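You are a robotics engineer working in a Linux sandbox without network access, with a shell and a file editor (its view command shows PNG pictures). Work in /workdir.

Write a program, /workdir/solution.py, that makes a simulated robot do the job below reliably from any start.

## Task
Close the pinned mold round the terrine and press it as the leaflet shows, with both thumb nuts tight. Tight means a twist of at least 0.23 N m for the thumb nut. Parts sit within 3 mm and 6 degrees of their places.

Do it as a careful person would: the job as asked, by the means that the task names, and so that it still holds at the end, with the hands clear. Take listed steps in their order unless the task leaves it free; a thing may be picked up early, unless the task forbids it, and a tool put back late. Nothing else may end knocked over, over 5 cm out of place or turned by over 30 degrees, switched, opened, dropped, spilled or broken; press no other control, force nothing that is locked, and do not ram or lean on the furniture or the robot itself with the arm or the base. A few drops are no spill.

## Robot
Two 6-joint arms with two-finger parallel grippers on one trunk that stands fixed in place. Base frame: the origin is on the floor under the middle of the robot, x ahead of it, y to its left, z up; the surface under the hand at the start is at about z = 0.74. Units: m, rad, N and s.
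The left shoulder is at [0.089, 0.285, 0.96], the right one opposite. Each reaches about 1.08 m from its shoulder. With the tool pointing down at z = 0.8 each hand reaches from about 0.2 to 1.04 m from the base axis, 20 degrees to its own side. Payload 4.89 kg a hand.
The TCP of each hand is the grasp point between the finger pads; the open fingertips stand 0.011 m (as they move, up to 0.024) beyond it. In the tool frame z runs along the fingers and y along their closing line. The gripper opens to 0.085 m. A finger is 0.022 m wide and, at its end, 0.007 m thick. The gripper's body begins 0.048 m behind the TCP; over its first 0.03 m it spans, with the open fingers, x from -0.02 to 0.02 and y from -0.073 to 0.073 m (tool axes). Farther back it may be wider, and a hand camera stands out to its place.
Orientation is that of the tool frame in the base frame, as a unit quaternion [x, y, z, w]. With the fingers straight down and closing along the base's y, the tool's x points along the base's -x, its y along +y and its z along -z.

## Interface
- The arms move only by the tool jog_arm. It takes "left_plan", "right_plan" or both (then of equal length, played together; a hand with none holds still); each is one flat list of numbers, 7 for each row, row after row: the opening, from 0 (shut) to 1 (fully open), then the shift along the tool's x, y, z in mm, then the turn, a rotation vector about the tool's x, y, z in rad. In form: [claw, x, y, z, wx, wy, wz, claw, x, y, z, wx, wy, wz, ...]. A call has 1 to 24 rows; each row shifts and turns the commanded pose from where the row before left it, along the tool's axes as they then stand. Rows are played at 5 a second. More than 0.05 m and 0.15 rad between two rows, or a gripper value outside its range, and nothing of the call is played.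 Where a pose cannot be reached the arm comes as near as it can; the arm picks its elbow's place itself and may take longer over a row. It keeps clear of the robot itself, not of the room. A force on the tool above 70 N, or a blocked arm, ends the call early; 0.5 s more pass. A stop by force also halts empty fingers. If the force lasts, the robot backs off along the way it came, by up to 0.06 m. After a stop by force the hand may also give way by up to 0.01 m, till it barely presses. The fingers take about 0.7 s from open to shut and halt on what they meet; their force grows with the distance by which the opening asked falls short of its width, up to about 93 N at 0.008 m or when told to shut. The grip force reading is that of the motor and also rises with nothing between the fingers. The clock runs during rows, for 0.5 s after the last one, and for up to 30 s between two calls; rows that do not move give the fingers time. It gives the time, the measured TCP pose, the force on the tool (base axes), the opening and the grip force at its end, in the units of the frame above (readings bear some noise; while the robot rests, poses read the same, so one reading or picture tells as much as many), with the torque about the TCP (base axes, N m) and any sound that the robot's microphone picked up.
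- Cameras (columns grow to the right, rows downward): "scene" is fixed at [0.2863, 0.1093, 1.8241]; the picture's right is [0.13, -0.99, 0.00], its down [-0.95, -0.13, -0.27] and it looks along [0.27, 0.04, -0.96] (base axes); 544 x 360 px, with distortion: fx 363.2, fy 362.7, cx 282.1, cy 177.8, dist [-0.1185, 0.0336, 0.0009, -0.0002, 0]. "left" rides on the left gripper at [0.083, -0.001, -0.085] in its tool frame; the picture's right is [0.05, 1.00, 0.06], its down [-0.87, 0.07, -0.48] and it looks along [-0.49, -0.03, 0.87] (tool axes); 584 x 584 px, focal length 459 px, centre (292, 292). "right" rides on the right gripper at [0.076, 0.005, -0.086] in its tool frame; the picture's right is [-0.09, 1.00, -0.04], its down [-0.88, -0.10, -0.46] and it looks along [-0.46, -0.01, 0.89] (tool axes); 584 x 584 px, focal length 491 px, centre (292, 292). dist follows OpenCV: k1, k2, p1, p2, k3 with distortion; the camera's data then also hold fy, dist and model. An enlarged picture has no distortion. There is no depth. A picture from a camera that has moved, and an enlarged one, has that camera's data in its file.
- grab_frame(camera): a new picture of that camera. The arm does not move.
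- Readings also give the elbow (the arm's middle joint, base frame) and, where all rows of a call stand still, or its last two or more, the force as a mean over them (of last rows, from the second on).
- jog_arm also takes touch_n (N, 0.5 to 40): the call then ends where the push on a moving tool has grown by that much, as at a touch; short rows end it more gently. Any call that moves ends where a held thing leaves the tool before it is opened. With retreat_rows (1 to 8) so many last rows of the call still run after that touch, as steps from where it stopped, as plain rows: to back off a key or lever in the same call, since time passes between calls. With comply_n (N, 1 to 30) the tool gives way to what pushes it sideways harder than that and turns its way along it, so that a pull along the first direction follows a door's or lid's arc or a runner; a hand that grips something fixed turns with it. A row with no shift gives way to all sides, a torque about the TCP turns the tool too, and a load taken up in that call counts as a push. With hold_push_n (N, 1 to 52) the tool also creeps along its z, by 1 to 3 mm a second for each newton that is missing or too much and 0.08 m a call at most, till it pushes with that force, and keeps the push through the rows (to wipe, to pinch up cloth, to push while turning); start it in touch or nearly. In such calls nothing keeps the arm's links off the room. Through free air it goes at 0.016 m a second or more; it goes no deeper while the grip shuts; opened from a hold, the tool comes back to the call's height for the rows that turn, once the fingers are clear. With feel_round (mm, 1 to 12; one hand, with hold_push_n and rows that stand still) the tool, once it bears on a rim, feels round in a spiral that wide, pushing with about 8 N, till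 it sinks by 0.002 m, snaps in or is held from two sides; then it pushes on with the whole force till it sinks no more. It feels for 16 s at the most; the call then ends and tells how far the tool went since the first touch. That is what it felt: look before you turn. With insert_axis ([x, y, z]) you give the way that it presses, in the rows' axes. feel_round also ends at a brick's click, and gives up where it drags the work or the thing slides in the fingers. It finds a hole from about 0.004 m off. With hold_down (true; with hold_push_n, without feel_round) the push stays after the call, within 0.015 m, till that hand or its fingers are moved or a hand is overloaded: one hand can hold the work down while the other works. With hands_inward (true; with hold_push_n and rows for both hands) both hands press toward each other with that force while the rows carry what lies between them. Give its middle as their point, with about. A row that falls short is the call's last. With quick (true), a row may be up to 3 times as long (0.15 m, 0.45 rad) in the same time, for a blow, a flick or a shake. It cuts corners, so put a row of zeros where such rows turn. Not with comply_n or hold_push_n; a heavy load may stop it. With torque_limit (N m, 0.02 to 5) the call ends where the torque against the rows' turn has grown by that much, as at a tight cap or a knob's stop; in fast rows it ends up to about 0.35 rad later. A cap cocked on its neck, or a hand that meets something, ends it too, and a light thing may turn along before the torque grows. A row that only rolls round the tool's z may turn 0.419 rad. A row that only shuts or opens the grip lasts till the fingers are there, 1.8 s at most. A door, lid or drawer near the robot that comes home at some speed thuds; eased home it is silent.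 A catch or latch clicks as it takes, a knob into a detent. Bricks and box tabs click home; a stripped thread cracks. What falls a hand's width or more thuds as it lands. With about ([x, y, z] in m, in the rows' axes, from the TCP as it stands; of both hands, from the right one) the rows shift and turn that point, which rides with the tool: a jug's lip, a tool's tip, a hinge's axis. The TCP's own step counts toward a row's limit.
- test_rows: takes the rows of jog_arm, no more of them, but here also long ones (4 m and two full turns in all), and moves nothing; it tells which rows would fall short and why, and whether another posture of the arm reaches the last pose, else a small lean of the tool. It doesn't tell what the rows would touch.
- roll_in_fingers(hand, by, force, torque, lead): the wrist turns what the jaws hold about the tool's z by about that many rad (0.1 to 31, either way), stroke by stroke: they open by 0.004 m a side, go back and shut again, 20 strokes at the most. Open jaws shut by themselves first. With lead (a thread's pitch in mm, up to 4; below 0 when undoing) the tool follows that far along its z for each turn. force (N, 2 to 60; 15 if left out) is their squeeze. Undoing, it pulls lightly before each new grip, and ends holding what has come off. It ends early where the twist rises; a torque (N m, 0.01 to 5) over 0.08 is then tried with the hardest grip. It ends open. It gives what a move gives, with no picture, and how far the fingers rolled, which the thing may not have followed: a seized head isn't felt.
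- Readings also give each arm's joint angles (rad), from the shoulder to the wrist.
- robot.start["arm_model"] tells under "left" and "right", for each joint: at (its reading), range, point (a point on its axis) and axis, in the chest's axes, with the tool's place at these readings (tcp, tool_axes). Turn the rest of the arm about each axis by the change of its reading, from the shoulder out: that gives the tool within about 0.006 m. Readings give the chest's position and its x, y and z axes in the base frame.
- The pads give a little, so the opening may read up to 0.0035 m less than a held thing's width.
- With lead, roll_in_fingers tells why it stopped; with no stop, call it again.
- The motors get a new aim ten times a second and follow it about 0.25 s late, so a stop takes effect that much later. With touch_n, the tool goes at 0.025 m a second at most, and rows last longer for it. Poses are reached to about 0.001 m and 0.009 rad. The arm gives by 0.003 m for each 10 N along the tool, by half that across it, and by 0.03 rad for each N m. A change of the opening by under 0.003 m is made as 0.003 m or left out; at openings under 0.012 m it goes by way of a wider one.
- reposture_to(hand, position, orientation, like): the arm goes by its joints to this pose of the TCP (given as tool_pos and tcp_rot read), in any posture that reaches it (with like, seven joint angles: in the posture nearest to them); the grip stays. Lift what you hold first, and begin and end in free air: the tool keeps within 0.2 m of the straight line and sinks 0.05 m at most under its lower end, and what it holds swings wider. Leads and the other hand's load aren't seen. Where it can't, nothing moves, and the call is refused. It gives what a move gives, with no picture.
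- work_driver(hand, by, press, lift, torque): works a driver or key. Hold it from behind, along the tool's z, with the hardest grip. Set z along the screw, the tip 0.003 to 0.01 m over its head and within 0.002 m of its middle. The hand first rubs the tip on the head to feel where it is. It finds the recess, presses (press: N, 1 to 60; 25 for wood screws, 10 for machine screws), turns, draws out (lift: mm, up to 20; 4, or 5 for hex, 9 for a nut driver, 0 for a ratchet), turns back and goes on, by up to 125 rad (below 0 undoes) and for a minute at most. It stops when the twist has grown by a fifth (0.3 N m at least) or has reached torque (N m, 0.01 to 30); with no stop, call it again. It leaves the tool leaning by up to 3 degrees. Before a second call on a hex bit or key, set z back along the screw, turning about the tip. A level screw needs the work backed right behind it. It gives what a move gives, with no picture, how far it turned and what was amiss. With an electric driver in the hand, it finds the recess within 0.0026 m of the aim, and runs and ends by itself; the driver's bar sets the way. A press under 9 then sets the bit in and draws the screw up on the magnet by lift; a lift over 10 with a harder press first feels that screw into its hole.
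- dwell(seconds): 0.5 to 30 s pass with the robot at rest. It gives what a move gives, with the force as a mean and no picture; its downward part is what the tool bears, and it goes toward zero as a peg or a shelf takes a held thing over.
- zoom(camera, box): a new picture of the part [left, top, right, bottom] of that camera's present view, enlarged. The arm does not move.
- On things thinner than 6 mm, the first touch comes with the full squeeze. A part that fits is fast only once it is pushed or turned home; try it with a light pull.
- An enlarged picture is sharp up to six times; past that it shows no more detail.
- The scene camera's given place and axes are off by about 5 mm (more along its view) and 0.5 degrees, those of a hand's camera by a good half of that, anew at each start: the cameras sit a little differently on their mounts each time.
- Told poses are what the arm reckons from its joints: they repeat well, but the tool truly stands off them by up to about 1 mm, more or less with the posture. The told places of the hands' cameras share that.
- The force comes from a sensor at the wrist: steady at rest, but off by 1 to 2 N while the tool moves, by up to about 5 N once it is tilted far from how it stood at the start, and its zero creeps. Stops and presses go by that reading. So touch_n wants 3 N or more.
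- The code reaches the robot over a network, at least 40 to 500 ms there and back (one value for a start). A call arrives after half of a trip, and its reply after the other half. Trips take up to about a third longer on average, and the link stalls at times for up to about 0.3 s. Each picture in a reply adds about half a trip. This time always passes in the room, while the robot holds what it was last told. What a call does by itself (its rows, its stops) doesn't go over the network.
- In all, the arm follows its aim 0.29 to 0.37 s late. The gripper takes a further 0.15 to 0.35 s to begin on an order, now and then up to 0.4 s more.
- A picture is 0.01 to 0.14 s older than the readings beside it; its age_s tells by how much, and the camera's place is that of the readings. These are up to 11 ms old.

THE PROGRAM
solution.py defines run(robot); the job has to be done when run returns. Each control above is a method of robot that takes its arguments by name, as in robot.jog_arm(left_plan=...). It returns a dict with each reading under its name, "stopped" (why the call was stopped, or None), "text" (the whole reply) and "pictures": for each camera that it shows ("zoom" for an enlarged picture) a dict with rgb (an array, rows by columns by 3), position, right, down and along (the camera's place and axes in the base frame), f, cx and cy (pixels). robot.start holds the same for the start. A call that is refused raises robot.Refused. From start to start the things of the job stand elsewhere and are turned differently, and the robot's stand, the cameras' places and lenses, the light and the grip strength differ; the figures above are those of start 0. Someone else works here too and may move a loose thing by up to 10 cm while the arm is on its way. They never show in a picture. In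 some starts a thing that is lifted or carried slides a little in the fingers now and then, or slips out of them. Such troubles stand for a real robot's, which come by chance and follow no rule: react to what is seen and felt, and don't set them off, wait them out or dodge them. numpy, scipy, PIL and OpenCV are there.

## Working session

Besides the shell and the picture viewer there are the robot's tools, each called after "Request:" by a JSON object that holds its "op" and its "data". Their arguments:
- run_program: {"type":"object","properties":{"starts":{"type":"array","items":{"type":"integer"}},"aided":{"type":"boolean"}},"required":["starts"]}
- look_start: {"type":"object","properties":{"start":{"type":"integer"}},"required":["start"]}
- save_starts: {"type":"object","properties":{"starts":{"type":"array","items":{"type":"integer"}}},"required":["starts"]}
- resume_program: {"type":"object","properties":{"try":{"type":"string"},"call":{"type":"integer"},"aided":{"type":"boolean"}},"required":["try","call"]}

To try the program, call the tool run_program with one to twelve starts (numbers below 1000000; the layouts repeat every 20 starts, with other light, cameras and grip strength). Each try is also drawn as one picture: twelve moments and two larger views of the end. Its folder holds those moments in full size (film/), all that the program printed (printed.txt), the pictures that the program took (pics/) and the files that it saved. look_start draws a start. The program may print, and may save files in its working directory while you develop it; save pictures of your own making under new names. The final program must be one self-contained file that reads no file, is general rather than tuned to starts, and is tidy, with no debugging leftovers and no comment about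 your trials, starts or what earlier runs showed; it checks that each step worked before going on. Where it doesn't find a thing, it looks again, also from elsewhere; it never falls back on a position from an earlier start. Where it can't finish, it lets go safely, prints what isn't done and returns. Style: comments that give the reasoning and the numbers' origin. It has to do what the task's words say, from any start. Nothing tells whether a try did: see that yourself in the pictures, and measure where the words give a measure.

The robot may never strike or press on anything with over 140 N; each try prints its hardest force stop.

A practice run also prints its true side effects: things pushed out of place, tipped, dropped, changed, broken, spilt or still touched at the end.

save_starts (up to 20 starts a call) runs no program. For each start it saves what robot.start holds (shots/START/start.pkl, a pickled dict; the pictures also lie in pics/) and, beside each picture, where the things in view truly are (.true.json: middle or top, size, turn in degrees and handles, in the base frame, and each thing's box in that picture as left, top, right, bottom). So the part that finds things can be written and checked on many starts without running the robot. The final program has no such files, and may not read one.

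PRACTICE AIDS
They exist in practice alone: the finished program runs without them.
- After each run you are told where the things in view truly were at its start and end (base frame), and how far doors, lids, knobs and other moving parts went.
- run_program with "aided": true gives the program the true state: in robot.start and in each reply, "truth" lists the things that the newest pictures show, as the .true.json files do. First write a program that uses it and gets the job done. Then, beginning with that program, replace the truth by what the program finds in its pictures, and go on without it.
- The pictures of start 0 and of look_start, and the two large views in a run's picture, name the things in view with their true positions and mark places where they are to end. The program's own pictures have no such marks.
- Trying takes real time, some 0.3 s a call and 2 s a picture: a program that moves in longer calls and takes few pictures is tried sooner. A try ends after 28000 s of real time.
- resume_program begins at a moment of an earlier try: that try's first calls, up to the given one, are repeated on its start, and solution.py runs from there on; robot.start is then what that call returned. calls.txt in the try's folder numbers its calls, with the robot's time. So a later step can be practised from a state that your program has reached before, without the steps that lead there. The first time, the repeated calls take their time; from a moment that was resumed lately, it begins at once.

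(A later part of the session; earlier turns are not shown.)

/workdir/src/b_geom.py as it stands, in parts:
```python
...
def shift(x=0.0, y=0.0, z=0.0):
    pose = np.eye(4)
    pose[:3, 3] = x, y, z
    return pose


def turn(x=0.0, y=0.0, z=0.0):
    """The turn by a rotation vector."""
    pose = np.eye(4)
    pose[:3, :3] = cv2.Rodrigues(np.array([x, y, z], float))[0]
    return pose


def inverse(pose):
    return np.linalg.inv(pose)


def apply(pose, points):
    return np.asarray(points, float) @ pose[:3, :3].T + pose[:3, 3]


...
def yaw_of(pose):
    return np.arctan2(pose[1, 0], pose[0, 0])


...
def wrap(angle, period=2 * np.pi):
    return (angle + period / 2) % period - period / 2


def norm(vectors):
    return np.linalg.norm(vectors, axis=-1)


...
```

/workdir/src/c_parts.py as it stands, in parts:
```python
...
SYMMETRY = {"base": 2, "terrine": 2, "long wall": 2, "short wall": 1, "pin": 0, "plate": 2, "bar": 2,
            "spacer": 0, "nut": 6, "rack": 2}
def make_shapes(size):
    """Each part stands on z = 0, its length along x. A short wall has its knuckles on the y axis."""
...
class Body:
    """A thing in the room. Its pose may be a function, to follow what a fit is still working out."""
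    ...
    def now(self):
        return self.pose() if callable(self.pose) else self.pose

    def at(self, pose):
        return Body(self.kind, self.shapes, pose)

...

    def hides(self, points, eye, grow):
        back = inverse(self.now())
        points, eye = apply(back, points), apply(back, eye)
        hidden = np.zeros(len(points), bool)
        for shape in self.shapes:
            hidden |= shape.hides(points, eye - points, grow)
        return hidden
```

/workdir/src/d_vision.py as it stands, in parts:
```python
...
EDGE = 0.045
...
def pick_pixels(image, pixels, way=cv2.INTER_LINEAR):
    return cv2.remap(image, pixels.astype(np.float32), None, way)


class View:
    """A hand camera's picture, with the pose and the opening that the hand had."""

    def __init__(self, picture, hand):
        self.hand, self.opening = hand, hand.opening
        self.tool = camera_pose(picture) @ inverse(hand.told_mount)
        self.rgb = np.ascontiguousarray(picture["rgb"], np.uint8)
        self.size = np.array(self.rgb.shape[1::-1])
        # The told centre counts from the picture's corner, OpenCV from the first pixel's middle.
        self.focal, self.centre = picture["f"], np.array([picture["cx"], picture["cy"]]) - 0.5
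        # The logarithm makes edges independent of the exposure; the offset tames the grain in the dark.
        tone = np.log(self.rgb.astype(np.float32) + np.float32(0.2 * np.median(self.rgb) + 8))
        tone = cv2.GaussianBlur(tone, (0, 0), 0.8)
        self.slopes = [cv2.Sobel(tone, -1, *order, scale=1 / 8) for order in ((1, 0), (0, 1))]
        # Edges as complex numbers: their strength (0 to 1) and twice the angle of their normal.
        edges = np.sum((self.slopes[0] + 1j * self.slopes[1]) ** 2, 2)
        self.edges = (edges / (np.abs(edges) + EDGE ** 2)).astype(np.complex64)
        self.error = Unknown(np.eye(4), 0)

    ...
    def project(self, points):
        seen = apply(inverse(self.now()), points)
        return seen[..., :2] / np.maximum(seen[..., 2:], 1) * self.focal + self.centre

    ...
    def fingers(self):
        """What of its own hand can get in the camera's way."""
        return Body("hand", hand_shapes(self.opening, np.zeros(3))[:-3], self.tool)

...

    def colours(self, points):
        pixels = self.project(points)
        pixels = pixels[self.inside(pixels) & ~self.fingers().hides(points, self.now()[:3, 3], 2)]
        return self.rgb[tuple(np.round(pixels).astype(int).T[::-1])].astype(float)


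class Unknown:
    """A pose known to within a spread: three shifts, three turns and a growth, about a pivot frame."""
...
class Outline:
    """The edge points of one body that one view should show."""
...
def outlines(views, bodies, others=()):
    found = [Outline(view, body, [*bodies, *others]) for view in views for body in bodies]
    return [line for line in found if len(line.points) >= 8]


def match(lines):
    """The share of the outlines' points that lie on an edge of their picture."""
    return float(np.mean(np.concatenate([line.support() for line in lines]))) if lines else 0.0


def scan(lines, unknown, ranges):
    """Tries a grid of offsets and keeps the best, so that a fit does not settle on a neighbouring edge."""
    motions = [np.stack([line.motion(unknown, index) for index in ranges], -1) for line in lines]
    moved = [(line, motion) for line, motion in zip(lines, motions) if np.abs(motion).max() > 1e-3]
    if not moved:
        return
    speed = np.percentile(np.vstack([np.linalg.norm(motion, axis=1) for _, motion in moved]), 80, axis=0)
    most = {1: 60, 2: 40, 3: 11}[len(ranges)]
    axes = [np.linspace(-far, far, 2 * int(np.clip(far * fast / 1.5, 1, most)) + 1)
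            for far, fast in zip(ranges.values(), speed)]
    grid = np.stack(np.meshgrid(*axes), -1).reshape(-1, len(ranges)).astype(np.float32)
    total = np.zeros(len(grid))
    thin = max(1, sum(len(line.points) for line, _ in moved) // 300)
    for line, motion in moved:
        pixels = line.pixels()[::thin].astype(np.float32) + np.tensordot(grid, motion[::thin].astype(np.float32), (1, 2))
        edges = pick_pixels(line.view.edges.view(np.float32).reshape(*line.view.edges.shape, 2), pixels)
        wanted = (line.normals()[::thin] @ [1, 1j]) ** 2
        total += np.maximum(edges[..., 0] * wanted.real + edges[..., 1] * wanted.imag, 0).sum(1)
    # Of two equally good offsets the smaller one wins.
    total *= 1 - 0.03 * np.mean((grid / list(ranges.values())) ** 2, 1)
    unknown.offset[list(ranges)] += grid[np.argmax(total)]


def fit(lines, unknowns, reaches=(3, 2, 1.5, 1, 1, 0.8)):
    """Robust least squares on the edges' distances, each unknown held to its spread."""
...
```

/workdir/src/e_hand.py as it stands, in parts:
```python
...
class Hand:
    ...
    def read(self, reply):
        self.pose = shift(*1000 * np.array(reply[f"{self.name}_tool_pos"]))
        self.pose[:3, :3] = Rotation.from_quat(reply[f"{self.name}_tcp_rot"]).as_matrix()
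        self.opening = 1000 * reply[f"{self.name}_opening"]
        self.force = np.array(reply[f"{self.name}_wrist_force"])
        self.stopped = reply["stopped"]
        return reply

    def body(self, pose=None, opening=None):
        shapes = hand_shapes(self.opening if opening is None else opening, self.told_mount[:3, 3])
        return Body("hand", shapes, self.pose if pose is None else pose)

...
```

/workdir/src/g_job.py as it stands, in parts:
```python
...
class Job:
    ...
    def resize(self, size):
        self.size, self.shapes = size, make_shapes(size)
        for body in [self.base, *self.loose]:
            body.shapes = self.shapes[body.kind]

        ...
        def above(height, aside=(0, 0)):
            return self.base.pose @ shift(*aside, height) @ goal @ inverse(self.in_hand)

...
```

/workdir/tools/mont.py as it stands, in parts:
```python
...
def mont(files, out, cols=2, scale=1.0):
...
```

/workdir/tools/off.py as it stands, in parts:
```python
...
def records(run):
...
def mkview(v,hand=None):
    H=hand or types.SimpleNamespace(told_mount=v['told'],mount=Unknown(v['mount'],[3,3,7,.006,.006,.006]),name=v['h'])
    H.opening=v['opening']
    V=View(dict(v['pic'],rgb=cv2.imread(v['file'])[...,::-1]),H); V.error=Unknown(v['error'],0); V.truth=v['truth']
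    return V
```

```bash
cd /workdir && cat tools/mont.py tools/build.sh tools/lg.sh && cat > /tmp/a.py <<'E'
exec(open('/workdir/tools/off.py').read())
r=records('013_start20')[0]
ims=[cv2.resize(cv2.imread(v['file']),(400,400)) for v in r['views'][::2]]
cv2.imwrite('/workdir/v/a.png',np.vstack([np.hstack(ims[i*4:i*4+4]) for i in range(3)]))
for t in r['truth']: print(t['name'],t['centre'],t.get('yaw'),t['size'])
E
python3 /tmp/a.py
```

```text
import sys, cv2, numpy as np
def mont(files, out, cols=2, scale=1.0):
    ims=[cv2.imread(f) if isinstance(f,str) else f for f in files]
    h=max(i.shape[0] for i in ims); w=max(i.shape[1] for i in ims)
    rows=(len(ims)+cols-1)//cols
    M=np.zeros((rows*h,cols*w,3),np.uint8)
    for k,i in enumerate(ims):
        M[(k//cols)*h:(k//cols)*h+i.shape[0],(k%cols)*w:(k%cols)*w+i.shape[1]]=i
    if scale!=1: M=cv2.resize(M,None,fx=scale,fy=scale,interpolation=cv2.INTER_CUBIC if scale>1 else cv2.INTER_AREA)
    cv2.imwrite(out,M)
if __name__=="__main__":
    mont(sys.argv[4:],sys.argv[1],int(sys.argv[2]),float(sys.argv[3]))
#!/bin/bash
# build.sh [overlay files...]
cd /workdir && cat src/*.py "$@" > solution.py && python3 -m py_compile solution.py && wc -l solution.py
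#!/bin/bash
# lg.sh run from to [grep-v pattern]
awk -v a=$2 -v b=$3 '{n=$0; sub(/^[^#]*#/,"",n); sub(/\].*/,"",n); if (n+0>=a && n+0<=b) print}' /workdir/runs/$1/log.txt | sed -e 's/; the commanded pose.*//' -e 's/stopped in //' -e 's/the force on the tool changed by as much as was asked/touch/' -e 's/  */ /g' -e 's/\[ /[/g' -e 's/\. / /g' -e 's/\.\]/]/g' -e 's/^\[[0-9.]* /[/' | grep -Ev "${4:-XXXX}"
terrine press base [0.47, 0.104, 0.814] -139.0 [0.304, 0.115, 0.149]
pork terrine [0.623, -0.177, 0.77] 174.0 [0.173, 0.061, 0.05]
long mold wall [0.57, 0.409, 0.772] -79.0 [0.217, 0.015, 0.065]
long mold wall [0.609, 0.431, 0.772] -79.0 [0.217, 0.015, 0.065]
short mold wall [0.766, 0.391, 0.772] -98.0 [0.019, 0.086, 0.065]
short mold wall [0.501, 0.404, 0.772] -146.0 [0.019, 0.086, 0.065]
mold pin [0.825, 0.207, 0.791] -88.0 [0.015, 0.015, 0.09]
mold pin [0.827, 0.165, 0.791] -88.0 [0.015, 0.015, 0.09]
mold pin [0.829, 0.123, 0.791] -88.0 [0.015, 0.015, 0.09]
mold pin [0.831, 0.081, 0.791] -88.0 [0.015, 0.015, 0.09]
pressing plate [0.819, -0.198, 0.76] -78.0 [0.176, 0.065, 0.04]
press bar [0.717, 0.192, 0.746] -87.0 [0.304, 0.025, 0.013]
press spacer [0.777, -0.032, 0.746] 130.0 [0.023, 0.023, 0.013]
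press spacer [0.949, -0.171, 0.746] -94.0 [0.023, 0.023, 0.013]
thumb nut [0.718, -0.071, 0.749] -112.0 [0.034, 0.034, 0.018]
thumb nut [0.8, 0.435, 0.749] -102.0 [0.034, 0.034, 0.018]
```

View /workdir/v/a.png

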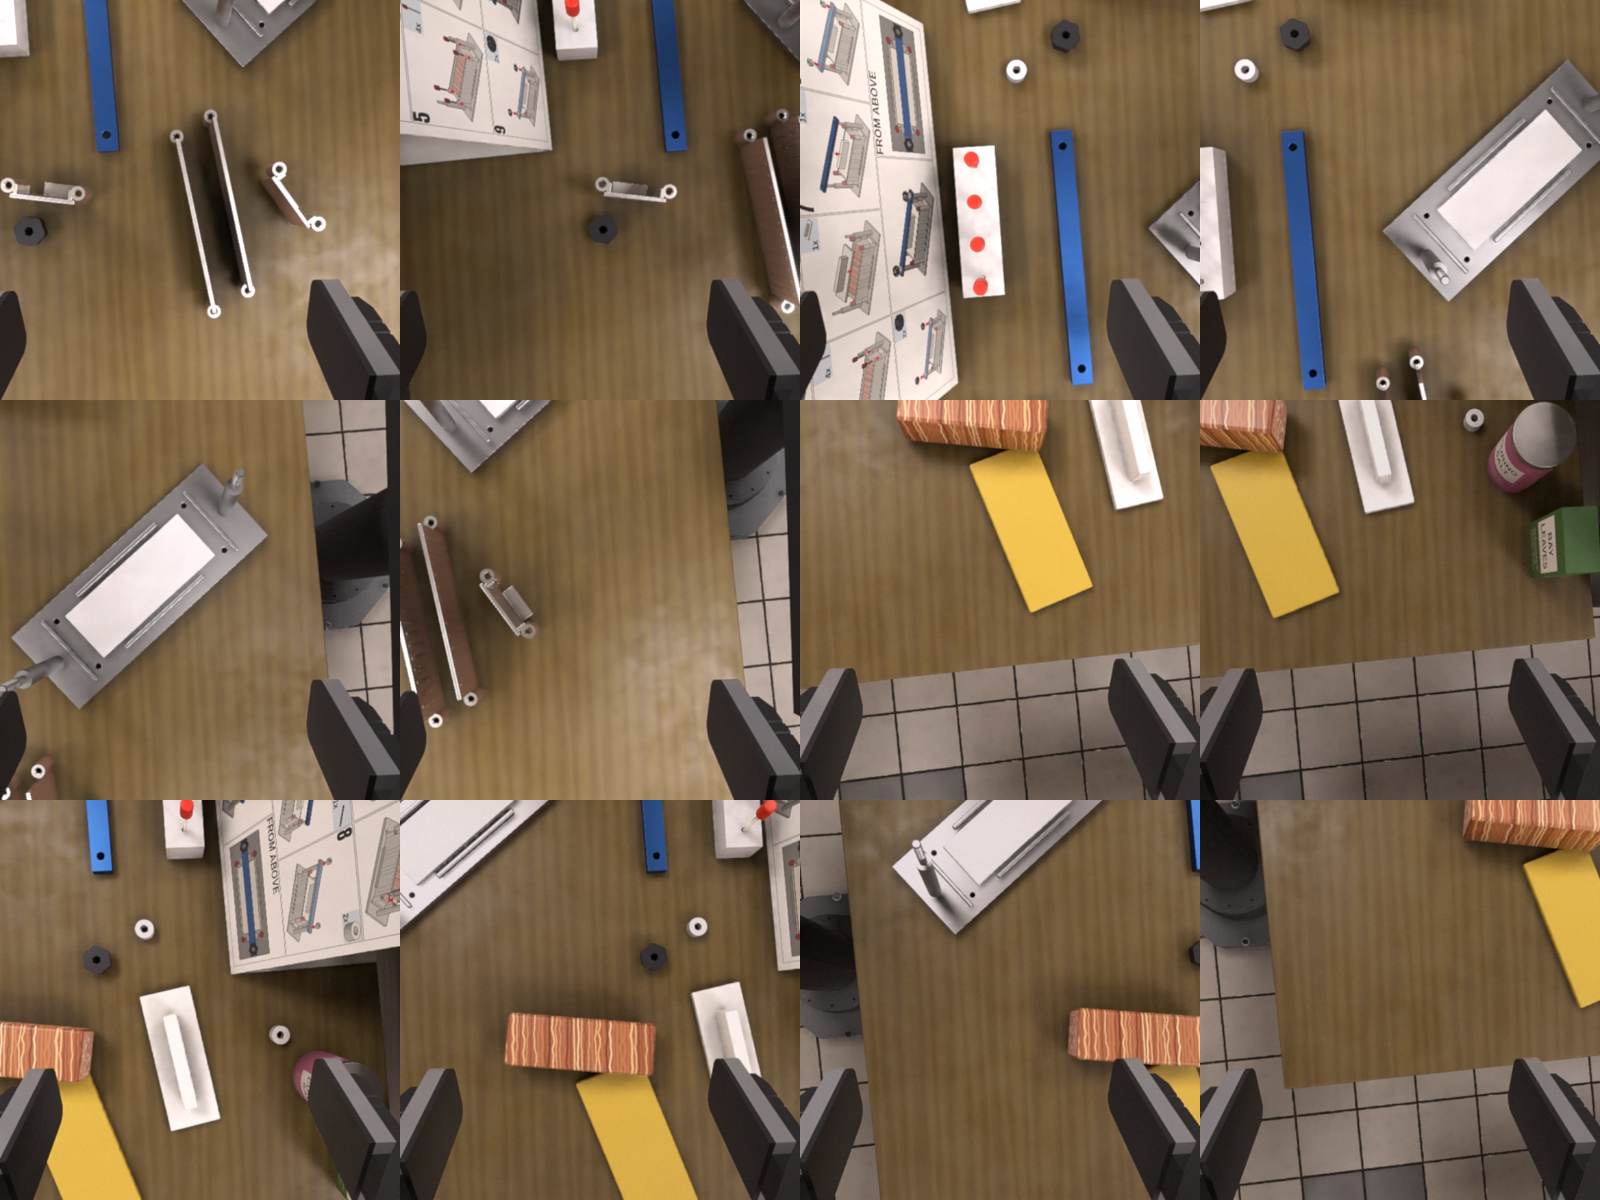

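```bash
cd /workdir && python3 - <<'E'
import re
p='src/d_vision.py'; s=open(p).read()
s=s.replace('''class View:
    """A hand camera's picture''','''def slopes_of(tone):
    return [cv2.Sobel(tone, -1, *order, scale=1 / 8) for order in ((1, 0), (0, 1))]


def edges_of(tone):
    """Edges in two channels: their strength (0 to 1) times the cosine and the sine of twice their normal's angle."""
    sideways, downward = slopes_of(tone)
    cosine, sine = (cv2.transform(part, np.ones((1, 3))) for part in (sideways ** 2 - downward ** 2, 2 * sideways * downward))
    return cv2.merge([cosine, sine]) / (cv2.magnitude(cosine, sine) + EDGE ** 2)[..., None]


class View:
    """A hand camera's picture''')
s=s.replace('''        tone = cv2.GaussianBlur(tone, (0, 0), 0.8)
        self.slopes = [cv2.Sobel(tone, -1, *order, scale=1 / 8) for order in ((1, 0), (0, 1))]
        # Edges as complex numbers: their strength (0 to 1) and twice the angle of their normal.
        edges = np.sum((self.slopes[0] + 1j * self.slopes[1]) ** 2, 2)
        self.edges = (edges / (np.abs(edges) + EDGE ** 2)).astype(np.complex64)
''','''        self.tone = cv2.GaussianBlur(tone, (0, 0), 0.8)
        self.slopes, self.edges = slopes_of(self.tone), edges_of(self.tone)
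''')
s=s.replace("pick_pixels(line.view.edges.view(np.float32).reshape(*line.view.edges.shape, 2), pixels)","pick_pixels(line.view.edges, pixels)")
s=s.replace('''    def colours(self, points):''','''    def flattened(self, plane, cell, size):
        """The picture laid onto a plane's grid, and a mask of the cells that it truly shows."""
        corners = np.float32([[0, 0], [1, 0], [1, 1], [0, 1]]) * self.size
        eye = inverse(plane) @ self.now()
        rays = np.column_stack([(corners - self.centre) / self.focal, np.ones(4)]) @ eye[:3, :3].T
        cells = (eye[:2, 3] - rays[:, :2] / rays[:, 2:] * eye[2, 3]) / cell
        warp = cv2.getPerspectiveTransform(np.float32(corners), np.float32(cells))
        clear = np.ones(self.size[::-1], np.uint8)
        for shape in self.fingers().shapes:
            points = apply(self.tool, shape.corners())
            cv2.fillConvexPoly(clear, cv2.convexHull(np.int32(self.project(points))), 0)
        clear = cv2.erode(clear, np.ones((13, 13)), borderValue=0)
        tone = cv2.GaussianBlur(self.tone, (0, 0), 0.4 * cell * self.focal / abs(eye[2, 3]))
        return (cv2.warpPerspective(tone, warp, size, borderMode=cv2.BORDER_REPLICATE),
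                cv2.warpPerspective(clear, warp, size, flags=cv2.INTER_NEAREST))

    def colours(self, points):''')
open(p,'w').write(s)
p='src/c_parts.py'; s=open(p).read()
s=s.replace('''    def hides(self, points, eye, grow):
        back =''','''    def rims(self, step):
        """The edges of the body's upper faces, which show from anywhere above."""
        upright, eye = self.at(np.eye(4)), np.array([0, 0, 1e5])
        points, along = upright.edges(eye, step)
        keep = ~upright.hides(points + [0, 0, 4.5], eye, 0.3) & (np.abs(along[:, 2]) < 0.5)
        return points[keep], along[keep]

    def hides(self, points, eye, grow):
        back =''')
open(p,'w').write(s)
E
cat > src/d_zchart.py <<'E'


# ---------------------------------------------------------------------------
# Searching the table
# ---------------------------------------------------------------------------

class Chart:
    """Pictures laid onto level planes. The edges that lie in a plane fall together from all views."""

    WAYS = 12

    def __init__(self, views, middle, half, cell):
        self.views, self.low, self.cell = views, np.subtract(middle, half), cell
        self.size = tuple(int(2 * side / cell) for side in np.broadcast_to(half, 2))
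        self.layers = {}

    def layer(self, z):
        """For each direction, how strong an edge lies within a cell of each place, at every second cell."""
        if z not in self.layers:
            total, count = np.zeros((*self.size[::-1], 2), np.float32), np.float32(0.1)
            for view in self.views:
                tone, seen = view.flattened(shift(*self.low, z), self.cell, self.size)
                cv2.accumulate(edges_of(tone), total, seen)
                count = count + seen
            angles = 2 * np.pi * np.arange(self.WAYS) / self.WAYS
            along = [-cv2.transform(total, np.array([[np.cos(angle), np.sin(angle)]])) / count for angle in angles]
            self.layers[z] = [cv2.dilate(np.maximum(edges, 0), None)[::2, ::2].copy() for edges in along]
        return self.layers[z]

    def candidates(self, body, table, count):
        """The poses, best first, in which most of an upright body's rims lie on edges."""
        radius = norm(body.rims(10)[0][:, :2]).max()
        points, along = body.rims(max(radius / 12, 3))
        pad = int(radius / self.cell / 2) + 2
        heights = 4 * np.round((table + points[:, 2]) / 4)
        layers = {z: [np.pad(edges, pad) for edges in self.layer(z)] for z in set(heights)}
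        rows, columns = self.layer(heights[0])[0].shape
        best, yaws = np.zeros((2, rows, columns), np.float32)
        for yaw in np.arange(0, 2 * np.pi / (SYMMETRY[body.kind] or 100), 2 * self.cell / radius):
            cells = pad + np.round(apply(turn(z=yaw), points)[:, :2] / self.cell / 2).astype(int)
            ways = np.round((np.arctan2(along[:, 1], along[:, 0]) + yaw) / np.pi * self.WAYS).astype(int)
            votes = np.zeros_like(best)
            for (column, row), z, way in zip(cells, heights, ways % self.WAYS):
                votes += layers[z][way][row:row + rows, column:column + columns]
            yaws[votes > best] = yaw
            best = np.maximum(best, votes)
        found = []
        for _ in range(count):
            _, votes, _, cell = cv2.minMaxLoc(best)
            pose = shift(*(self.low + 2 * self.cell * np.array(cell)), table) @ turn(z=yaws[cell[::-1]])
            found.append((votes / len(points), pose))
            cv2.circle(best, cell, int(6 / self.cell), 0, -1)
        return found
E
cat > tools/s1.py <<'E'
exec(open('/workdir/tools/off.py').read())
KINDS = {'terrine press base': 'base', 'pork terrine': 'terrine', 'long mold wall': 'long wall', 'short mold wall': 'short wall','mold pin': 'pin', 'pressing plate': 'plate', 'press bar': 'bar', 'press spacer': 'spacer', 'thumb nut': 'nut'}
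def load(run):
    r=records(run)[0]; H={}
    for v in r['views']:
        if v['h'] not in H: H[v['h']]=types.SimpleNamespace(told_mount=v['told'],mount=Unknown(v['told'],[3,3,7,.006,.006,.006]),name=v['h'])
    return r,H,[mkview(v,H[v['h']]) for v in r['views']]
def err(r,kind,pose):
    ts=[t for t in r['truth'] if KINDS.get(t['name'])==kind]
    if not ts: return 999,0
    t=min(ts,key=lambda t:norm(1000*np.array(t['centre'][:2])-pose[:2,3]))
    return round(norm(1000*np.array(t['centre'][:2])-pose[:2,3])), round(np.degrees(wrap(yaw_of(pose)-np.radians(t['yaw']+30*(kind=='nut')),2*np.pi/(SYMMETRY[kind] or 1000))))
if __name__=='__main__':
  for run in sys.argv[1:]:
    r,H,views=load(run); b=[t for t in r['truth'] if 'base' in t['name']][0]
    print(run,'size',round(b['size'][0]/.29,3),'table',1000*b['centre'][2]-500*b['size'][2])
    t0=time.time()
    ch=Chart(views[::2],(650,0),(450,660),4)
    cs=[(*c,s) for s in (.94,1,1.06) for c in ch.candidates(Body('base',make_shapes(s)['base'][:2],None),740,2)]
    print([(round(c[0],2),err(r,'base',c[1]),c[2]) for c in cs],round(time.time()-t0,1))
    c=max(cs,key=lambda c:c[0]); B=Body('base',make_shapes(c[2])['base'],c[1])
    base = Unknown(B.pose, [10, 10, 10, 0.001, 0.001, 0.1, 0.03]); un=[base]+[h.mount for h in H.values()]
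    for reaches in ((8, 8, 6, 6, 4, 4), (3, 2, 1.5, 1)):
        lines = outlines(views[::2], [B.at(base)]); fit(lines, un, reaches)
    pads = [Outline(view, view.pads(), []) for view in views[::6]]
    fit(lines + pads, un, (6, 4, 3, 2, 1.5, 1, 1, 0.8))
    size=c[2]*(1+base.offset[6]); table=base()[2,3]
    print('  fit',round(match(lines),2),round(size,3),round(table,1),err(r,'base',base()),round(time.time()-t0,1))
    ch=Chart(views[::2],(650,0),(450,660),1.4); S=make_shapes(size)
    for k in ('bar','plate','terrine','rack','long wall','short wall','nut','spacer'):
        cs=ch.candidates(Body(k,S[k],None),table,6)
        print('  ',k,' '.join(f'{c[0]:.2f}{err(r,k,c[1])}' for c in cs),round(time.time()-t0,1))
E
python3 tools/s1.py 013_start20 013_start22 013_start25
```

```text
013_start20 size 1.048 table 739.5
[(0.85, (16, 0), 0.94), (0.83, (7, 0), 0.94), (0.91, (4, 1), 1), (0.87, (7, 1), 1), (0.92, (4, 1), 1.06), (0.85, (7, 1), 1.06)] 0.3
  fit 0.72 1.05 739.9 (1, 0) 1.0
   bar 0.94(3, 1) 0.65(12, 1) 0.63(13, 1) 0.61(227, -53) 0.60(24, 1) 0.60(26, 1) 1.7
   plate 0.89(0, -1) 0.74(12, -1) 0.68(11, -1) 0.66(217, -8) 0.64(23, 1) 0.64(229, -10) 2.4
   terrine 0.75(5, 0) 0.73(407, -79) 0.71(510, -80) 0.68(8, -1) 0.67(476, -80) 0.67(612, -71) 2.8
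   rack 0.93(999, 0) 0.78(999, 0) 0.77(999, 0) 0.77(999, 0) 0.76(999, 0) 0.73(999, 0) 3.2
   long wall 0.88(1, -1) 0.86(1, -1) 0.66(481, 11) 0.61(490, -4) 0.60(475, -9) 0.59(486, 2) 4.0
   short wall 0.86(1, -1) 0.83(3, 2) 0.70(276, 96) 0.69(269, -98) 0.62(280, -87) 0.62(268, 77) 4.6
   nut 0.85(1, -2) 0.85(1, -3) 0.67(247, 7) 0.64(427, -20) 0.64(410, -11) 0.62(402, -11) 4.9
   spacer 0.95(1, 0) 0.93(2, 0) 0.71(189, 0) 0.65(82, 0) 0.65(172, 0) 0.63(426, 0) 4.9
013_start22 size 0.959 table 747.0
[(0.88, (4, 0), 0.94), (0.82, (12, 0), 0.94), (0.86, (4, -1), 1), (0.82, (7, -1), 1), (0.8, (11, 0), 1.06), (0.77, (7, 0), 1.06)] 0.3
  fit 0.75 0.959 745.7 (1, 0) 1.0
   bar 0.94(1, 0) 0.67(10, -1) 0.65(13, -1) 0.62(24, -1) 0.62(25, 0) 0.60(341, 1) 1.6
   plate 0.89(2, 0) 0.74(262, -23) 0.70(274, -23) 0.68(12, 0) 0.68(250, -23) 0.68(11, 0) 2.2
   terrine 0.81(297, -4) 0.80(404, -25) 0.77(2, 0) 0.72(420, -27) 0.71(415, -27) 0.71(407, -27) 2.6
   rack 0.92(999, 0) 0.79(999, 0) 0.75(999, 0) 0.74(999, 0) 0.73(999, 0) 0.72(999, 0) 2.8
   long wall 0.88(1, 0) 0.86(1, 0) 0.69(689, -23) 0.64(501, 13) 0.61(475, 10) 0.61(359, 13) 3.5
   short wall 0.86(4, 2) 0.79(3, 1) 0.68(242, 136) 0.67(249, -27) 0.66(242, -23) 0.63(388, -81) 4.0
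   nut 0.85(1, -2) 0.85(0, 4) 0.71(69, -12) 0.67(47, 24) 0.61(466, 8) 0.58(181, 4) 4.2
   spacer 0.95(0, 0) 0.94(2, 0) 0.69(274, 0) 0.68(451, 0) 0.68(290, 0) 0.67(262, 0) 4.2
013_start25 size 0.959 table 734.0
[(0.88, (6, 2), 0.94), (0.83, (6, -1), 0.94), (0.83, (6, 0), 1), (0.81, (13, 0), 1), (0.75, (13, 0), 1.06), (0.74, (6, 0), 1.06)] 0.3
  fit 0.74 0.961 734.3 (0, 0) 1.0
   bar 0.93(1, 0) 0.66(12, 1) 0.65(11, 0) 0.61(26, 1) 0.60(21, 1) 0.57(186, -6) 1.6
   plate 0.86(1, 0) 0.66(12, 0) 0.65(11, 0) 0.65(296, 6) 0.61(287, 6) 0.60(305, 8) 2.3
   terrine 0.79(2, -1) 0.71(18, -1) 0.69(14, -1) 0.64(26, -1) 0.61(496, -74) 0.61(39, -1) 2.6
   rack 0.88(999, 0) 0.77(999, 0) 0.76(999, 0) 0.75(999, 0) 0.74(999, 0) 0.73(999, 0) 2.8
   long wall 0.84(1, -1) 0.82(0, 0) 0.57(548, 83) 0.57(215, -10) 0.55(13, 1) 0.55(465, 83) 3.5
   short wall 0.72(3, -3) 0.69(3, 2) 0.62(368, -2) 0.56(371, 67) 0.56(665, 158) 0.55(666, 158) 4.1
   nut 0.88(1, -2) 0.84(2, -5) 0.64(505, 25) 0.54(913, 25) 0.51(285, -15) 0.51(332, -15) 4.3
   spacer 0.94(1, 0) 0.92(1, 0) 0.67(410, 0) 0.63(148, 0) 0.60(360, 0) 0.59(221, 0) 4.3
```

```bash
cd /workdir && cat > tools/s2.py <<'E'
__name__='x'
exec(open('/workdir/tools/s1.py').read())
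def calib(views,H):
    ch=Chart(views[::2],(650,0),(450,660),4)
    cs=[(*c,s) for s in (.94,1,1.06) for c in ch.candidates(Body('base',make_shapes(s)['base'][:2],None),740,1)]
    c=max(cs,key=lambda c:c[0]); B=Body('base',make_shapes(c[2])['base'],c[1])
    base = Unknown(B.pose, [10, 10, 10, 0.001, 0.001, 0.1, 0.03]); un=[base]+[h.mount for h in H.values()]
    for reaches in ((8, 8, 6, 6, 4, 4), (3, 2, 1.5, 1)):
        lines = outlines(views[::2], [B.at(base)]); fit(lines, un, reaches)
    pads = [Outline(view, view.pads(), []) for view in views[::6]]
    fit(lines + pads, un, (6, 4, 3, 2, 1.5, 1, 1, 0.8))
    return c[2]*(1+base.offset[6]), base()[2,3]
if sys.argv[0].endswith('s2.py'):
  for run in sys.argv[1:]:
    r,H,views=load(run); size,table=calib(views,H); print(run); t0=time.time()
    ch=Chart(views[::2],(650,0),(450,660),1.4); S=make_shapes(size)
    for k in ('bar','plate','terrine','rack','long wall','short wall','nut','spacer'):
        B=Body(k,S[k],None); out=[]
        for v,pose in ch.candidates(B,table,5):
            tilt = {"terrine": 0.05, "plate": 0.05, "pin": 0.02}.get(k, 0.003)
            U=Unknown(pose,[3,3,1.5,tilt,tilt,.05*(SYMMETRY[k]>0)])
            lines=outlines(views[::2],[B.at(U)]); fit(lines,[U])
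            top=max(s.high[2] for s in S[k]); P=B.rims(5)[0]; P=P[P[:,2]>top-5]; P[:,:2]*=.75
            c=np.median(np.vstack([vw.colours(apply(U(),P)) for vw in views[::2]]),0)
            out.append(f'{v:.2f}/{match(lines):.2f}{"*" if err(r,k,U())[0]<5 else " "}{c.astype(int)}'.replace('[ ','['))
        print('  ',k[:5],' '.join(out),round(time.time()-t0,1))
E
python3 tools/s2.py 013_start20 013_start22 013_start25 013_start26 013_start27 013_start28
```

```text
013_start20
   bar 0.94/0.68*[49  85 147] 0.65/0.53 [48  85 147] 0.63/0.51 [49  85 147] 0.61/0.41 [136 128 127] 0.60/0.54 [48  85 146] 1.1
   plate 0.89/0.76*[255 247 242] 0.74/0.58 [255 247 242] 0.68/0.58 [254 247 243] 0.66/0.58 [119 102 124] 0.64/0.50 [254 246 241] 2.2
   terri 0.75/0.61*[196 126  89] 0.73/0.34 [110  96  86] 0.71/0.63 [211 199 193] 0.68/0.59 [198 127  90] 0.67/0.55 [185 174 167] 2.8
   rack 0.93/0.80 [239 225 223] 0.78/0.41 [122 108  98] 0.77/0.47 [123 110 100] 0.77/0.54 [241 226 224] 0.76/0.53 [242 228 225] 3.4
   long  0.88/0.63*[232 222 217] 0.86/0.62*[222 211 205] 0.66/0.22 [143 131 123] 0.61/0.25 [97  99 135] 0.60/0.24 [185 171 161] 4.5
   short 0.86/0.56*[142 129 120] 0.83/0.56*[132 113  93] 0.70/0.30 [157 148 139] 0.69/0.29 [141 127 120] 0.62/0.28 [114 105 105] 5.5
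   nut 0.85/0.76*[64 60 61] 0.85/0.76*[52 49 50] 0.67/0.29 [103  94  85] 0.64/0.32 [150 135 122] 0.64/0.32 [145 129 118] 5.9
   space 0.95/0.77*[230 215 213] 0.93/0.78*[177 164 160] 0.71/0.39 [152 135 124] 0.65/0.30 [127 110 101] 0.65/0.30 [155 139 126] 6.0
013_start22
   bar 0.94/0.82*[38  74 122] 0.67/0.67 [38  74 123] 0.65/0.66 [38  74 122] 0.62/0.63 [38  73 121] 0.62/0.65 [37  73 121] 0.9
   plate 0.89/0.78*[255 252 235] 0.74/0.49 [85 81 96] 0.70/0.45 [87 79 92] 0.68/0.55 [255 251 235] 0.68/0.48 [69 74 95] 1.8
   terri 0.81/0.57 [241 221 196] 0.80/0.27 [128 113  93] 0.77/0.59*[172 111  64] 0.72/0.48 [169 155 127] 0.71/0.22 [182 167 142] 2.3
   rack 0.92/0.77 [234 222 197] 0.79/0.49 [107  96  79] 0.75/0.25 [108  97 101] 0.74/0.47 [235 224 200] 0.73/0.33 [253 245 222] 2.7
   long  0.88/0.62*[170 150 126] 0.86/0.65*[187 166 141] 0.69/0.35 [79 66 54] 0.64/0.28 [169 154 127] 0.61/0.29 [187 172 146] 3.7
   short 0.86/0.66*[94 80 56] 0.79/0.63*[132 101  76] 0.68/0.29 [125 112  96] 0.67/0.37 [117 104  97] 0.66/0.28 [106  94  77] 4.6
   nut 0.85/0.81*[62 56 51] 0.85/0.77*[57 51 46] 0.71/0.25 [164 149 129] 0.67/0.26 [122  98  80] 0.61/0.32 [158 136 112] 5.0
   space 0.95/0.81*[218 200 178] 0.94/0.78*[231 223 210] 0.69/0.30 [69 50 29] 0.68/0.34 [182 163 135] 0.68/0.30 [102  94  99] 5.2
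013_start25
   bar 0.93/0.88*[46 104 153] 0.66/0.75 [47 105 155] 0.65/0.73 [45 101 150] 0.61/0.72 [46 103 152] 0.60/0.70 [44  99 147] 1.1
   plate 0.86/0.76*[255 255 241] 0.66/0.60 [255 255 241] 0.65/0.58 [255 255 242] 0.65/0.52 [72 87 93] 0.61/0.48 [68 86 93] 2.1
   terri 0.79/0.62*[216 133  60] 0.71/0.51 [208 125  55] 0.69/0.52 [211 125  53] 0.64/0.48 [210 126  62] 0.61/0.37 [197 185 155] 2.6
   rack 0.88/0.79 [219 217 187] 0.77/0.26 [133 117  86] 0.76/0.32 [153 133  99] 0.75/0.35 [180 158 120] 0.74/0.30 [153 135  99] 3.0
   long  0.84/0.59*[155 149 127] 0.82/0.59*[163 158 137] 0.57/0.27 [185 173 142] 0.57/0.24 [143 136 109] 0.55/0.37 [146 142 119] 4.0
   short 0.72/0.53*[119  92  71] 0.69/0.56*[146 115  88] 0.62/0.26 [226 211 176] 0.56/0.29 [133 123 101] 0.56/0.30 [198 116  56] 4.9
   nut 0.88/0.89*[63 59 51] 0.84/0.88*[67 63 56] 0.64/0.26 [140 133 110] 0.54/0.20 [134 142 112] 0.51/0.38 [196 127  56] 5.3
   space 0.94/0.84*[232 235 203] 0.92/0.76*[189 189 163] 0.67/0.46 [176 175 144] 0.63/0.28 [47 102 148] 0.60/0.28 [63 58 51] 5.5
013_start26
   bar 0.94/0.91*[45  88 148] 0.67/0.75 [45  88 149] 0.65/0.72 [45  88 149] 0.62/0.75 [45  87 148] 0.62/0.70 [46  88 148] 1.1
   plate 0.79/0.74*[255 255 254] 0.65/0.44 [118 104 126] 0.63/0.39 [112 109 122] 0.63/0.34 [94  94 123] 0.61/0.55 [255 255 254] 2.2
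   terri 0.86/0.85*[207 133  87] 0.80/0.65 [211 137  90] 0.77/0.74 [205 129  82] 0.73/0.61 [203 131  86] 0.73/0.70 [200 127  80] 2.7
   rack 0.89/0.87 [255 254 254] 0.72/0.63 [255 254 254] 0.70/0.65 [255 254 253] 0.69/0.60 [255 254 253] 0.67/0.51 [140 137 126] 3.4
   long  0.89/0.69*[202 188 181] 0.85/0.69*[192 177 167] 0.58/0.30 [223 217 203] 0.57/0.23 [212 209 196] 0.56/0.29 [57 55 48] 4.5
   short 0.81/0.65*[149 134 124] 0.77/0.66*[156 142 131] 0.59/0.36 [122 117 105] 0.59/0.35 [136 125 112] 0.59/0.27 [172 156 137] 5.5
   nut 0.87/0.89*[60 59 59] 0.87/0.88*[53 49 49] 0.59/0.32 [148 109  81] 0.57/0.28 [135 132 119] 0.54/0.22 [87 112  73] 5.9
   space 0.95/0.87*[215 210 202] 0.95/0.89*[225 224 218] 0.70/0.45 [114 112 100] 0.61/0.34 [120 109  93] 0.61/0.30 [43  83 140] 6.1
013_start27
   bar 0.92/0.88*[59 110 182] 0.65/0.68 [59 110 181] 0.65/0.69 [59 110 182] 0.60/0.68 [59 110 182] 0.60/0.67 [58 109 179] 1.5
   plate 0.88/0.78*[219 212 219] 0.74/0.50 [150 144 142] 0.71/0.51 [123 114 109] 0.69/0.57 [218 210 218] 0.69/0.45 [151 142 138] 2.6
   terri 0.70/0.47 [218 204 198] 0.69/0.32 [130 119 113] 0.69/0.59 [219 205 199] 0.68/0.37 [161 147 143] 0.67/0.29 [132 121 116] 3.1
   rack 0.81/0.81 [254 254 254] 0.72/0.38 [157 148 144] 0.68/0.31 [137 125 120] 0.67/0.34 [143 130 126] 0.67/0.39 [125 115 110] 3.6
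   long  0.86/0.71*[216 209 210] 0.81/0.69*[197 188 187] 0.59/0.34 [188 174 163] 0.58/0.38 [111  96  97] 0.56/0.44 [187 172 162] 4.8
   short 0.77/0.65*[112 102  97] 0.75/0.64*[134 114 113] 0.59/0.35 [151 141 166] 0.57/0.35 [130 118 127] 0.56/0.29 [134 121 111] 5.9
   nut 0.88/0.88*[60 59 63] 0.83/0.82*[52 49 51] 0.68/0.26 [193 181 174] 0.64/0.28 [201 188 181] 0.63/0.29 [205 191 185] 6.2
   space 0.94/0.86*[245 243 252] 0.91/0.85*[212 206 213] 0.69/0.35 [200 186 179] 0.69/0.30 [196 182 175] 0.68/0.28 [199 187 180] 6.4
013_start28
   bar 0.95/0.89*[49  77 135] 0.64/0.74 [50  78 136] 0.63/0.73 [49  76 134] 0.60/0.71 [49  77 134] 0.59/0.71 [48  76 134] 1.2
   plate 0.87/0.73*[251 246 240] 0.68/0.52 [252 246 240] 0.67/0.45 [104  92 114] 0.64/0.53 [251 245 238] 0.64/0.44 [100  94 112] 2.4
   terri 0.69/0.49*[179 113  76] 0.65/0.39 [185 117  80] 0.60/0.47 [183 116  80] 0.59/0.52 [197 186 180] 0.58/0.35 [180 116  76] 3.0
   rack 0.89/0.84 [214 204 195] 0.75/0.57 [215 205 197] 0.73/0.55 [215 204 196] 0.71/0.46 [168 153 142] 0.70/0.36 [161 146 136] 3.7
   long  0.90/0.71*[222 215 211] 0.89/0.69*[201 195 190] 0.63/0.39 [62 51 44] 0.59/0.31 [101  85  78] 0.56/0.32 [208 192 184] 4.8
   short 0.85/0.68*[120 102  97] 0.80/0.70*[140 132 127] 0.58/0.19 [228 211 200] 0.58/0.23 [158 149 139] 0.57/0.23 [171 166 155] 5.8
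   nut 0.85/0.91*[55 53 56] 0.82/0.82*[51 47 47] 0.52/0.25 [161 147 137] 0.51/0.36 [38 36 38] 0.49/0.27 [127 107 100] 6.3
   space 0.95/0.92*[254 254 253] 0.95/0.88*[245 243 243] 0.60/0.31 [48  74 129] 0.58/0.21 [46  74 132] 0.54/0.26 [170 167 159] 6.5
```

```bash
cd /workdir && cat > /tmp/a.py <<'E'
import pickle,cv2,numpy as np,glob,json
ims=[]
for i in range(20):
    f=glob.glob(f'/workdir/shots/{i}/pics/*right.png')
    ims.append(cv2.resize(cv2.imread(f[0]),(260,260)) if f else np.zeros((260,260,3),np.uint8))
cv2.imwrite('/workdir/v/a.png',np.vstack([np.hstack(ims[i*5:i*5+5]) for i in range(4)]))
d=pickle.load(open('/workdir/data/20.pkl','rb'))
print(type(d), d.keys() if isinstance(d,dict) else len(d))
E
python3 /tmp/a.py; ls shots shots/0 shots/0/pics
```

```text
<class 'dict'> dict_keys(['start', 'scene', 'cal', 'hover', 'whole', 'truth'])
shots:
0
1
10
11
12
13
14
15
16
17
18
19
2
3
4
5
6
7
8
9

shots/0:
pics
start.pkl

shots/0/pics:
000_left.json
000_left.png
000_left.true.json
000_right.json
000_right.png
000_right.true.json
000_scene.json
000_scene.png
000_scene.true.json
```

View /workdir/v/a.png

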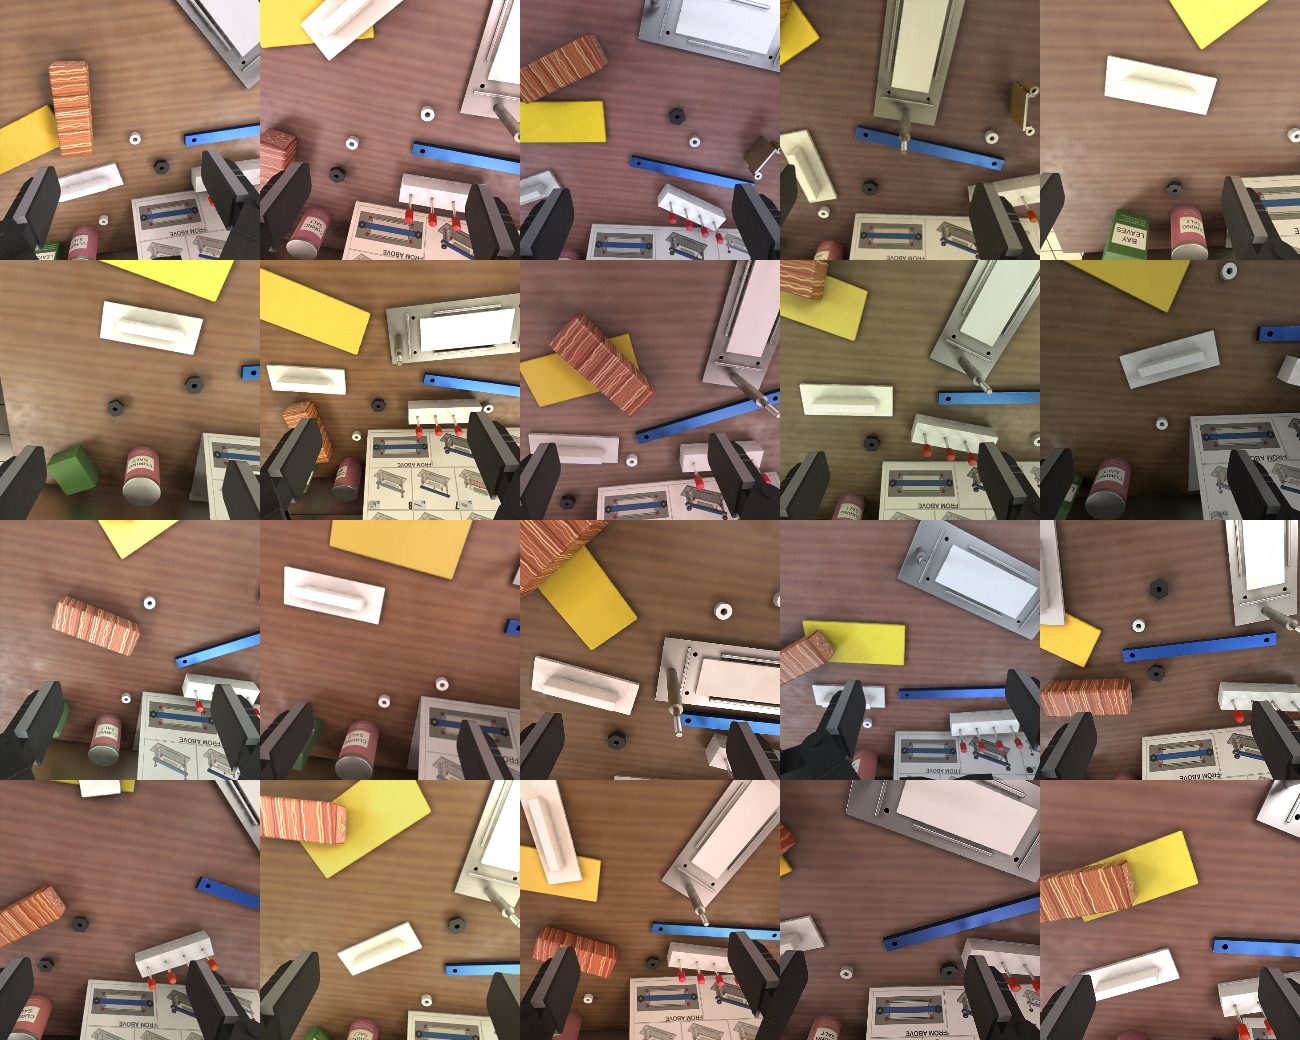

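```bash
cd /workdir && python3 - <<'E'
p='src/c_parts.py'; s=open(p).read()
s=s.replace('''        return points[keep], along[keep]

    def hides(self, points, eye, grow):''','''        points, along = points[keep], along[keep]
        if self.kind == "terrine":
            # Its rounded rims are faint, but the streaks of the rashers across its top are not.
            streaks = np.vstack([points * [0.95, share, 1] for share in (0.3, 0.8)])
            points, along = np.vstack([points, streaks]), np.vstack([along, 0 * streaks + [0, 1, 0]])
        return points, along

    def hides(self, points, eye, grow):''')
open(p,'w').write(s)
E
sed -i "s/for k in ('bar','plate','terrine','rack','long wall','short wall','nut','spacer'):/for k in os.environ.get('K','terrine').split(','):/" tools/s2.py
python3 tools/s2.py 013_start20 013_start22 013_start25 013_start26 013_start27 013_start28
```

```text
013_start20
   terri 0.72/0.75*[202 134  97] 0.69/0.58 [203 133  96] 0.66/0.58 [200 129  93] 0.62/0.55 [195 126  91] 0.61/0.47 [195 126  90] 1.0
013_start22
   terri 0.76/0.59*[175 116  65] 0.70/0.42 [172 111  63] 0.66/0.47 [172 112  63] 0.64/0.39 [168 109  63] 0.62/0.45 [166 108  61] 0.9
013_start25
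   terri 0.79/0.65*[214 129  57] 0.71/0.52 [212 125  54] 0.68/0.52 [210 125  55] 0.67/0.51 [209 126  56] 0.64/0.41 [204 125  59] 0.8
013_start26
   terri 0.81/0.85*[208 134  87] 0.76/0.72 [205 131  83] 0.76/0.62 [208 132  86] 0.71/0.71 [200 129  81] 0.69/0.51 [201 129  86] 0.8
013_start27
   terri 0.56/0.48*[177 115 109] 0.53/0.36 [175 113 108] 0.50/0.39 [177 115 109] 0.50/0.30 [172 110 106] 0.46/0.34 [172 110 106] 1.0
013_start28
   terri 0.72/0.49*[182 115  78] 0.66/0.40 [182 115  77] 0.65/0.47 [182 116  79] 0.62/0.35 [176 113  75] 0.61/0.34 [176 119  73] 0.9
```

```bash
cd /workdir && cat >> src/d_zchart.py <<'E'


def relief(first, second, table):
    """Points on whatever stands on the table, from two pictures taken side by side at one height."""
    eyes = first.now()[:3, 3], second.now()[:3, 3]
    apart, height = eyes[1] - eyes[0], eyes[0][2] - table
    plane = shift(*eyes[0][:2], table) @ turn(z=np.arctan2(apart[1], apart[0])) @ shift(-500, -420)
    (left, seen), (right, also_seen) = (view.flattened(plane, 1.0, (940, 840)) for view in (first, second))
    # On the table's plane a point shifts by more the higher it is; the floor shifts the other way.
    matcher = cv2.StereoSGBM_create(-40, 144, 5, 200, 1600, 1, 0, 15, 150, 1)
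    images = [np.uint8(np.clip(128 + 90 * (tone - tone[seen & also_seen > 0].mean(0)), 0, 255)) for tone in (left, right)]
    parallax = matcher.compute(*images) / 16
    rows, columns = np.nonzero((parallax > 2) & (seen > 0) & (norm(slopes_of(left)[0]) > EDGE / 2))
    keep = also_seen[rows, columns - np.int32(parallax[rows, columns])] > 0
    rows, columns = rows[keep], columns[keep]
    share = (parallax / (parallax + norm(apart) + 1e-9))[rows, columns, None]
    return (1 - share) * apply(plane, np.stack([columns, rows, 0 * rows], 1)) + share * eyes[0]
E
cat > tools/s3.py <<'E'
exec(open('/workdir/tools/s2.py').read())
ims=[]
for run in sys.argv[1:]:
    r,H,views=load(run); size,table=calib(views,H); t0=time.time()
    P=np.vstack([relief(a,b,table) for a,b in zip(views[::2],views[1::2])]); print(run,len(P),time.time()-t0)
    cells,counts=np.unique(np.round(P/6),axis=0,return_counts=True); P=6*cells[counts>=8]; print(len(P))
    P=P[np.argsort(P[:,2])]
    im=np.zeros((480,700,3),np.uint8)
    col=cv2.applyColorMap(np.uint8(np.clip((P[:,2]-table),0,255)).reshape(-1,1),cv2.COLORMAP_JET)[:,0]
    for p,c in zip(P,col): cv2.circle(im,(int(350-p[1]/2),int(580-p[0]/2)),1,tuple(int(x) for x in c),-1)
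    for t in r['truth']: cv2.circle(im,(int(350-500*t['centre'][1]),int(580-500*t['centre'][0])),3,(255,255,255),1)
    ims.append(im)
mont(ims,'/workdir/v/a.png',2)
E
python3 tools/s3.py 013_start20 013_start22 013_start25 013_start26 013_start27 013_start28
```

```text
013_start20 109986 3.121314525604248
3832
013_start22 75492 3.223550319671631
2565
013_start25 145838 3.38938045501709
4887
013_start26 155213 3.430183172225952
4870
013_start27 166147 3.195401668548584
4941
013_start28 143770 3.158512830734253
4597
```

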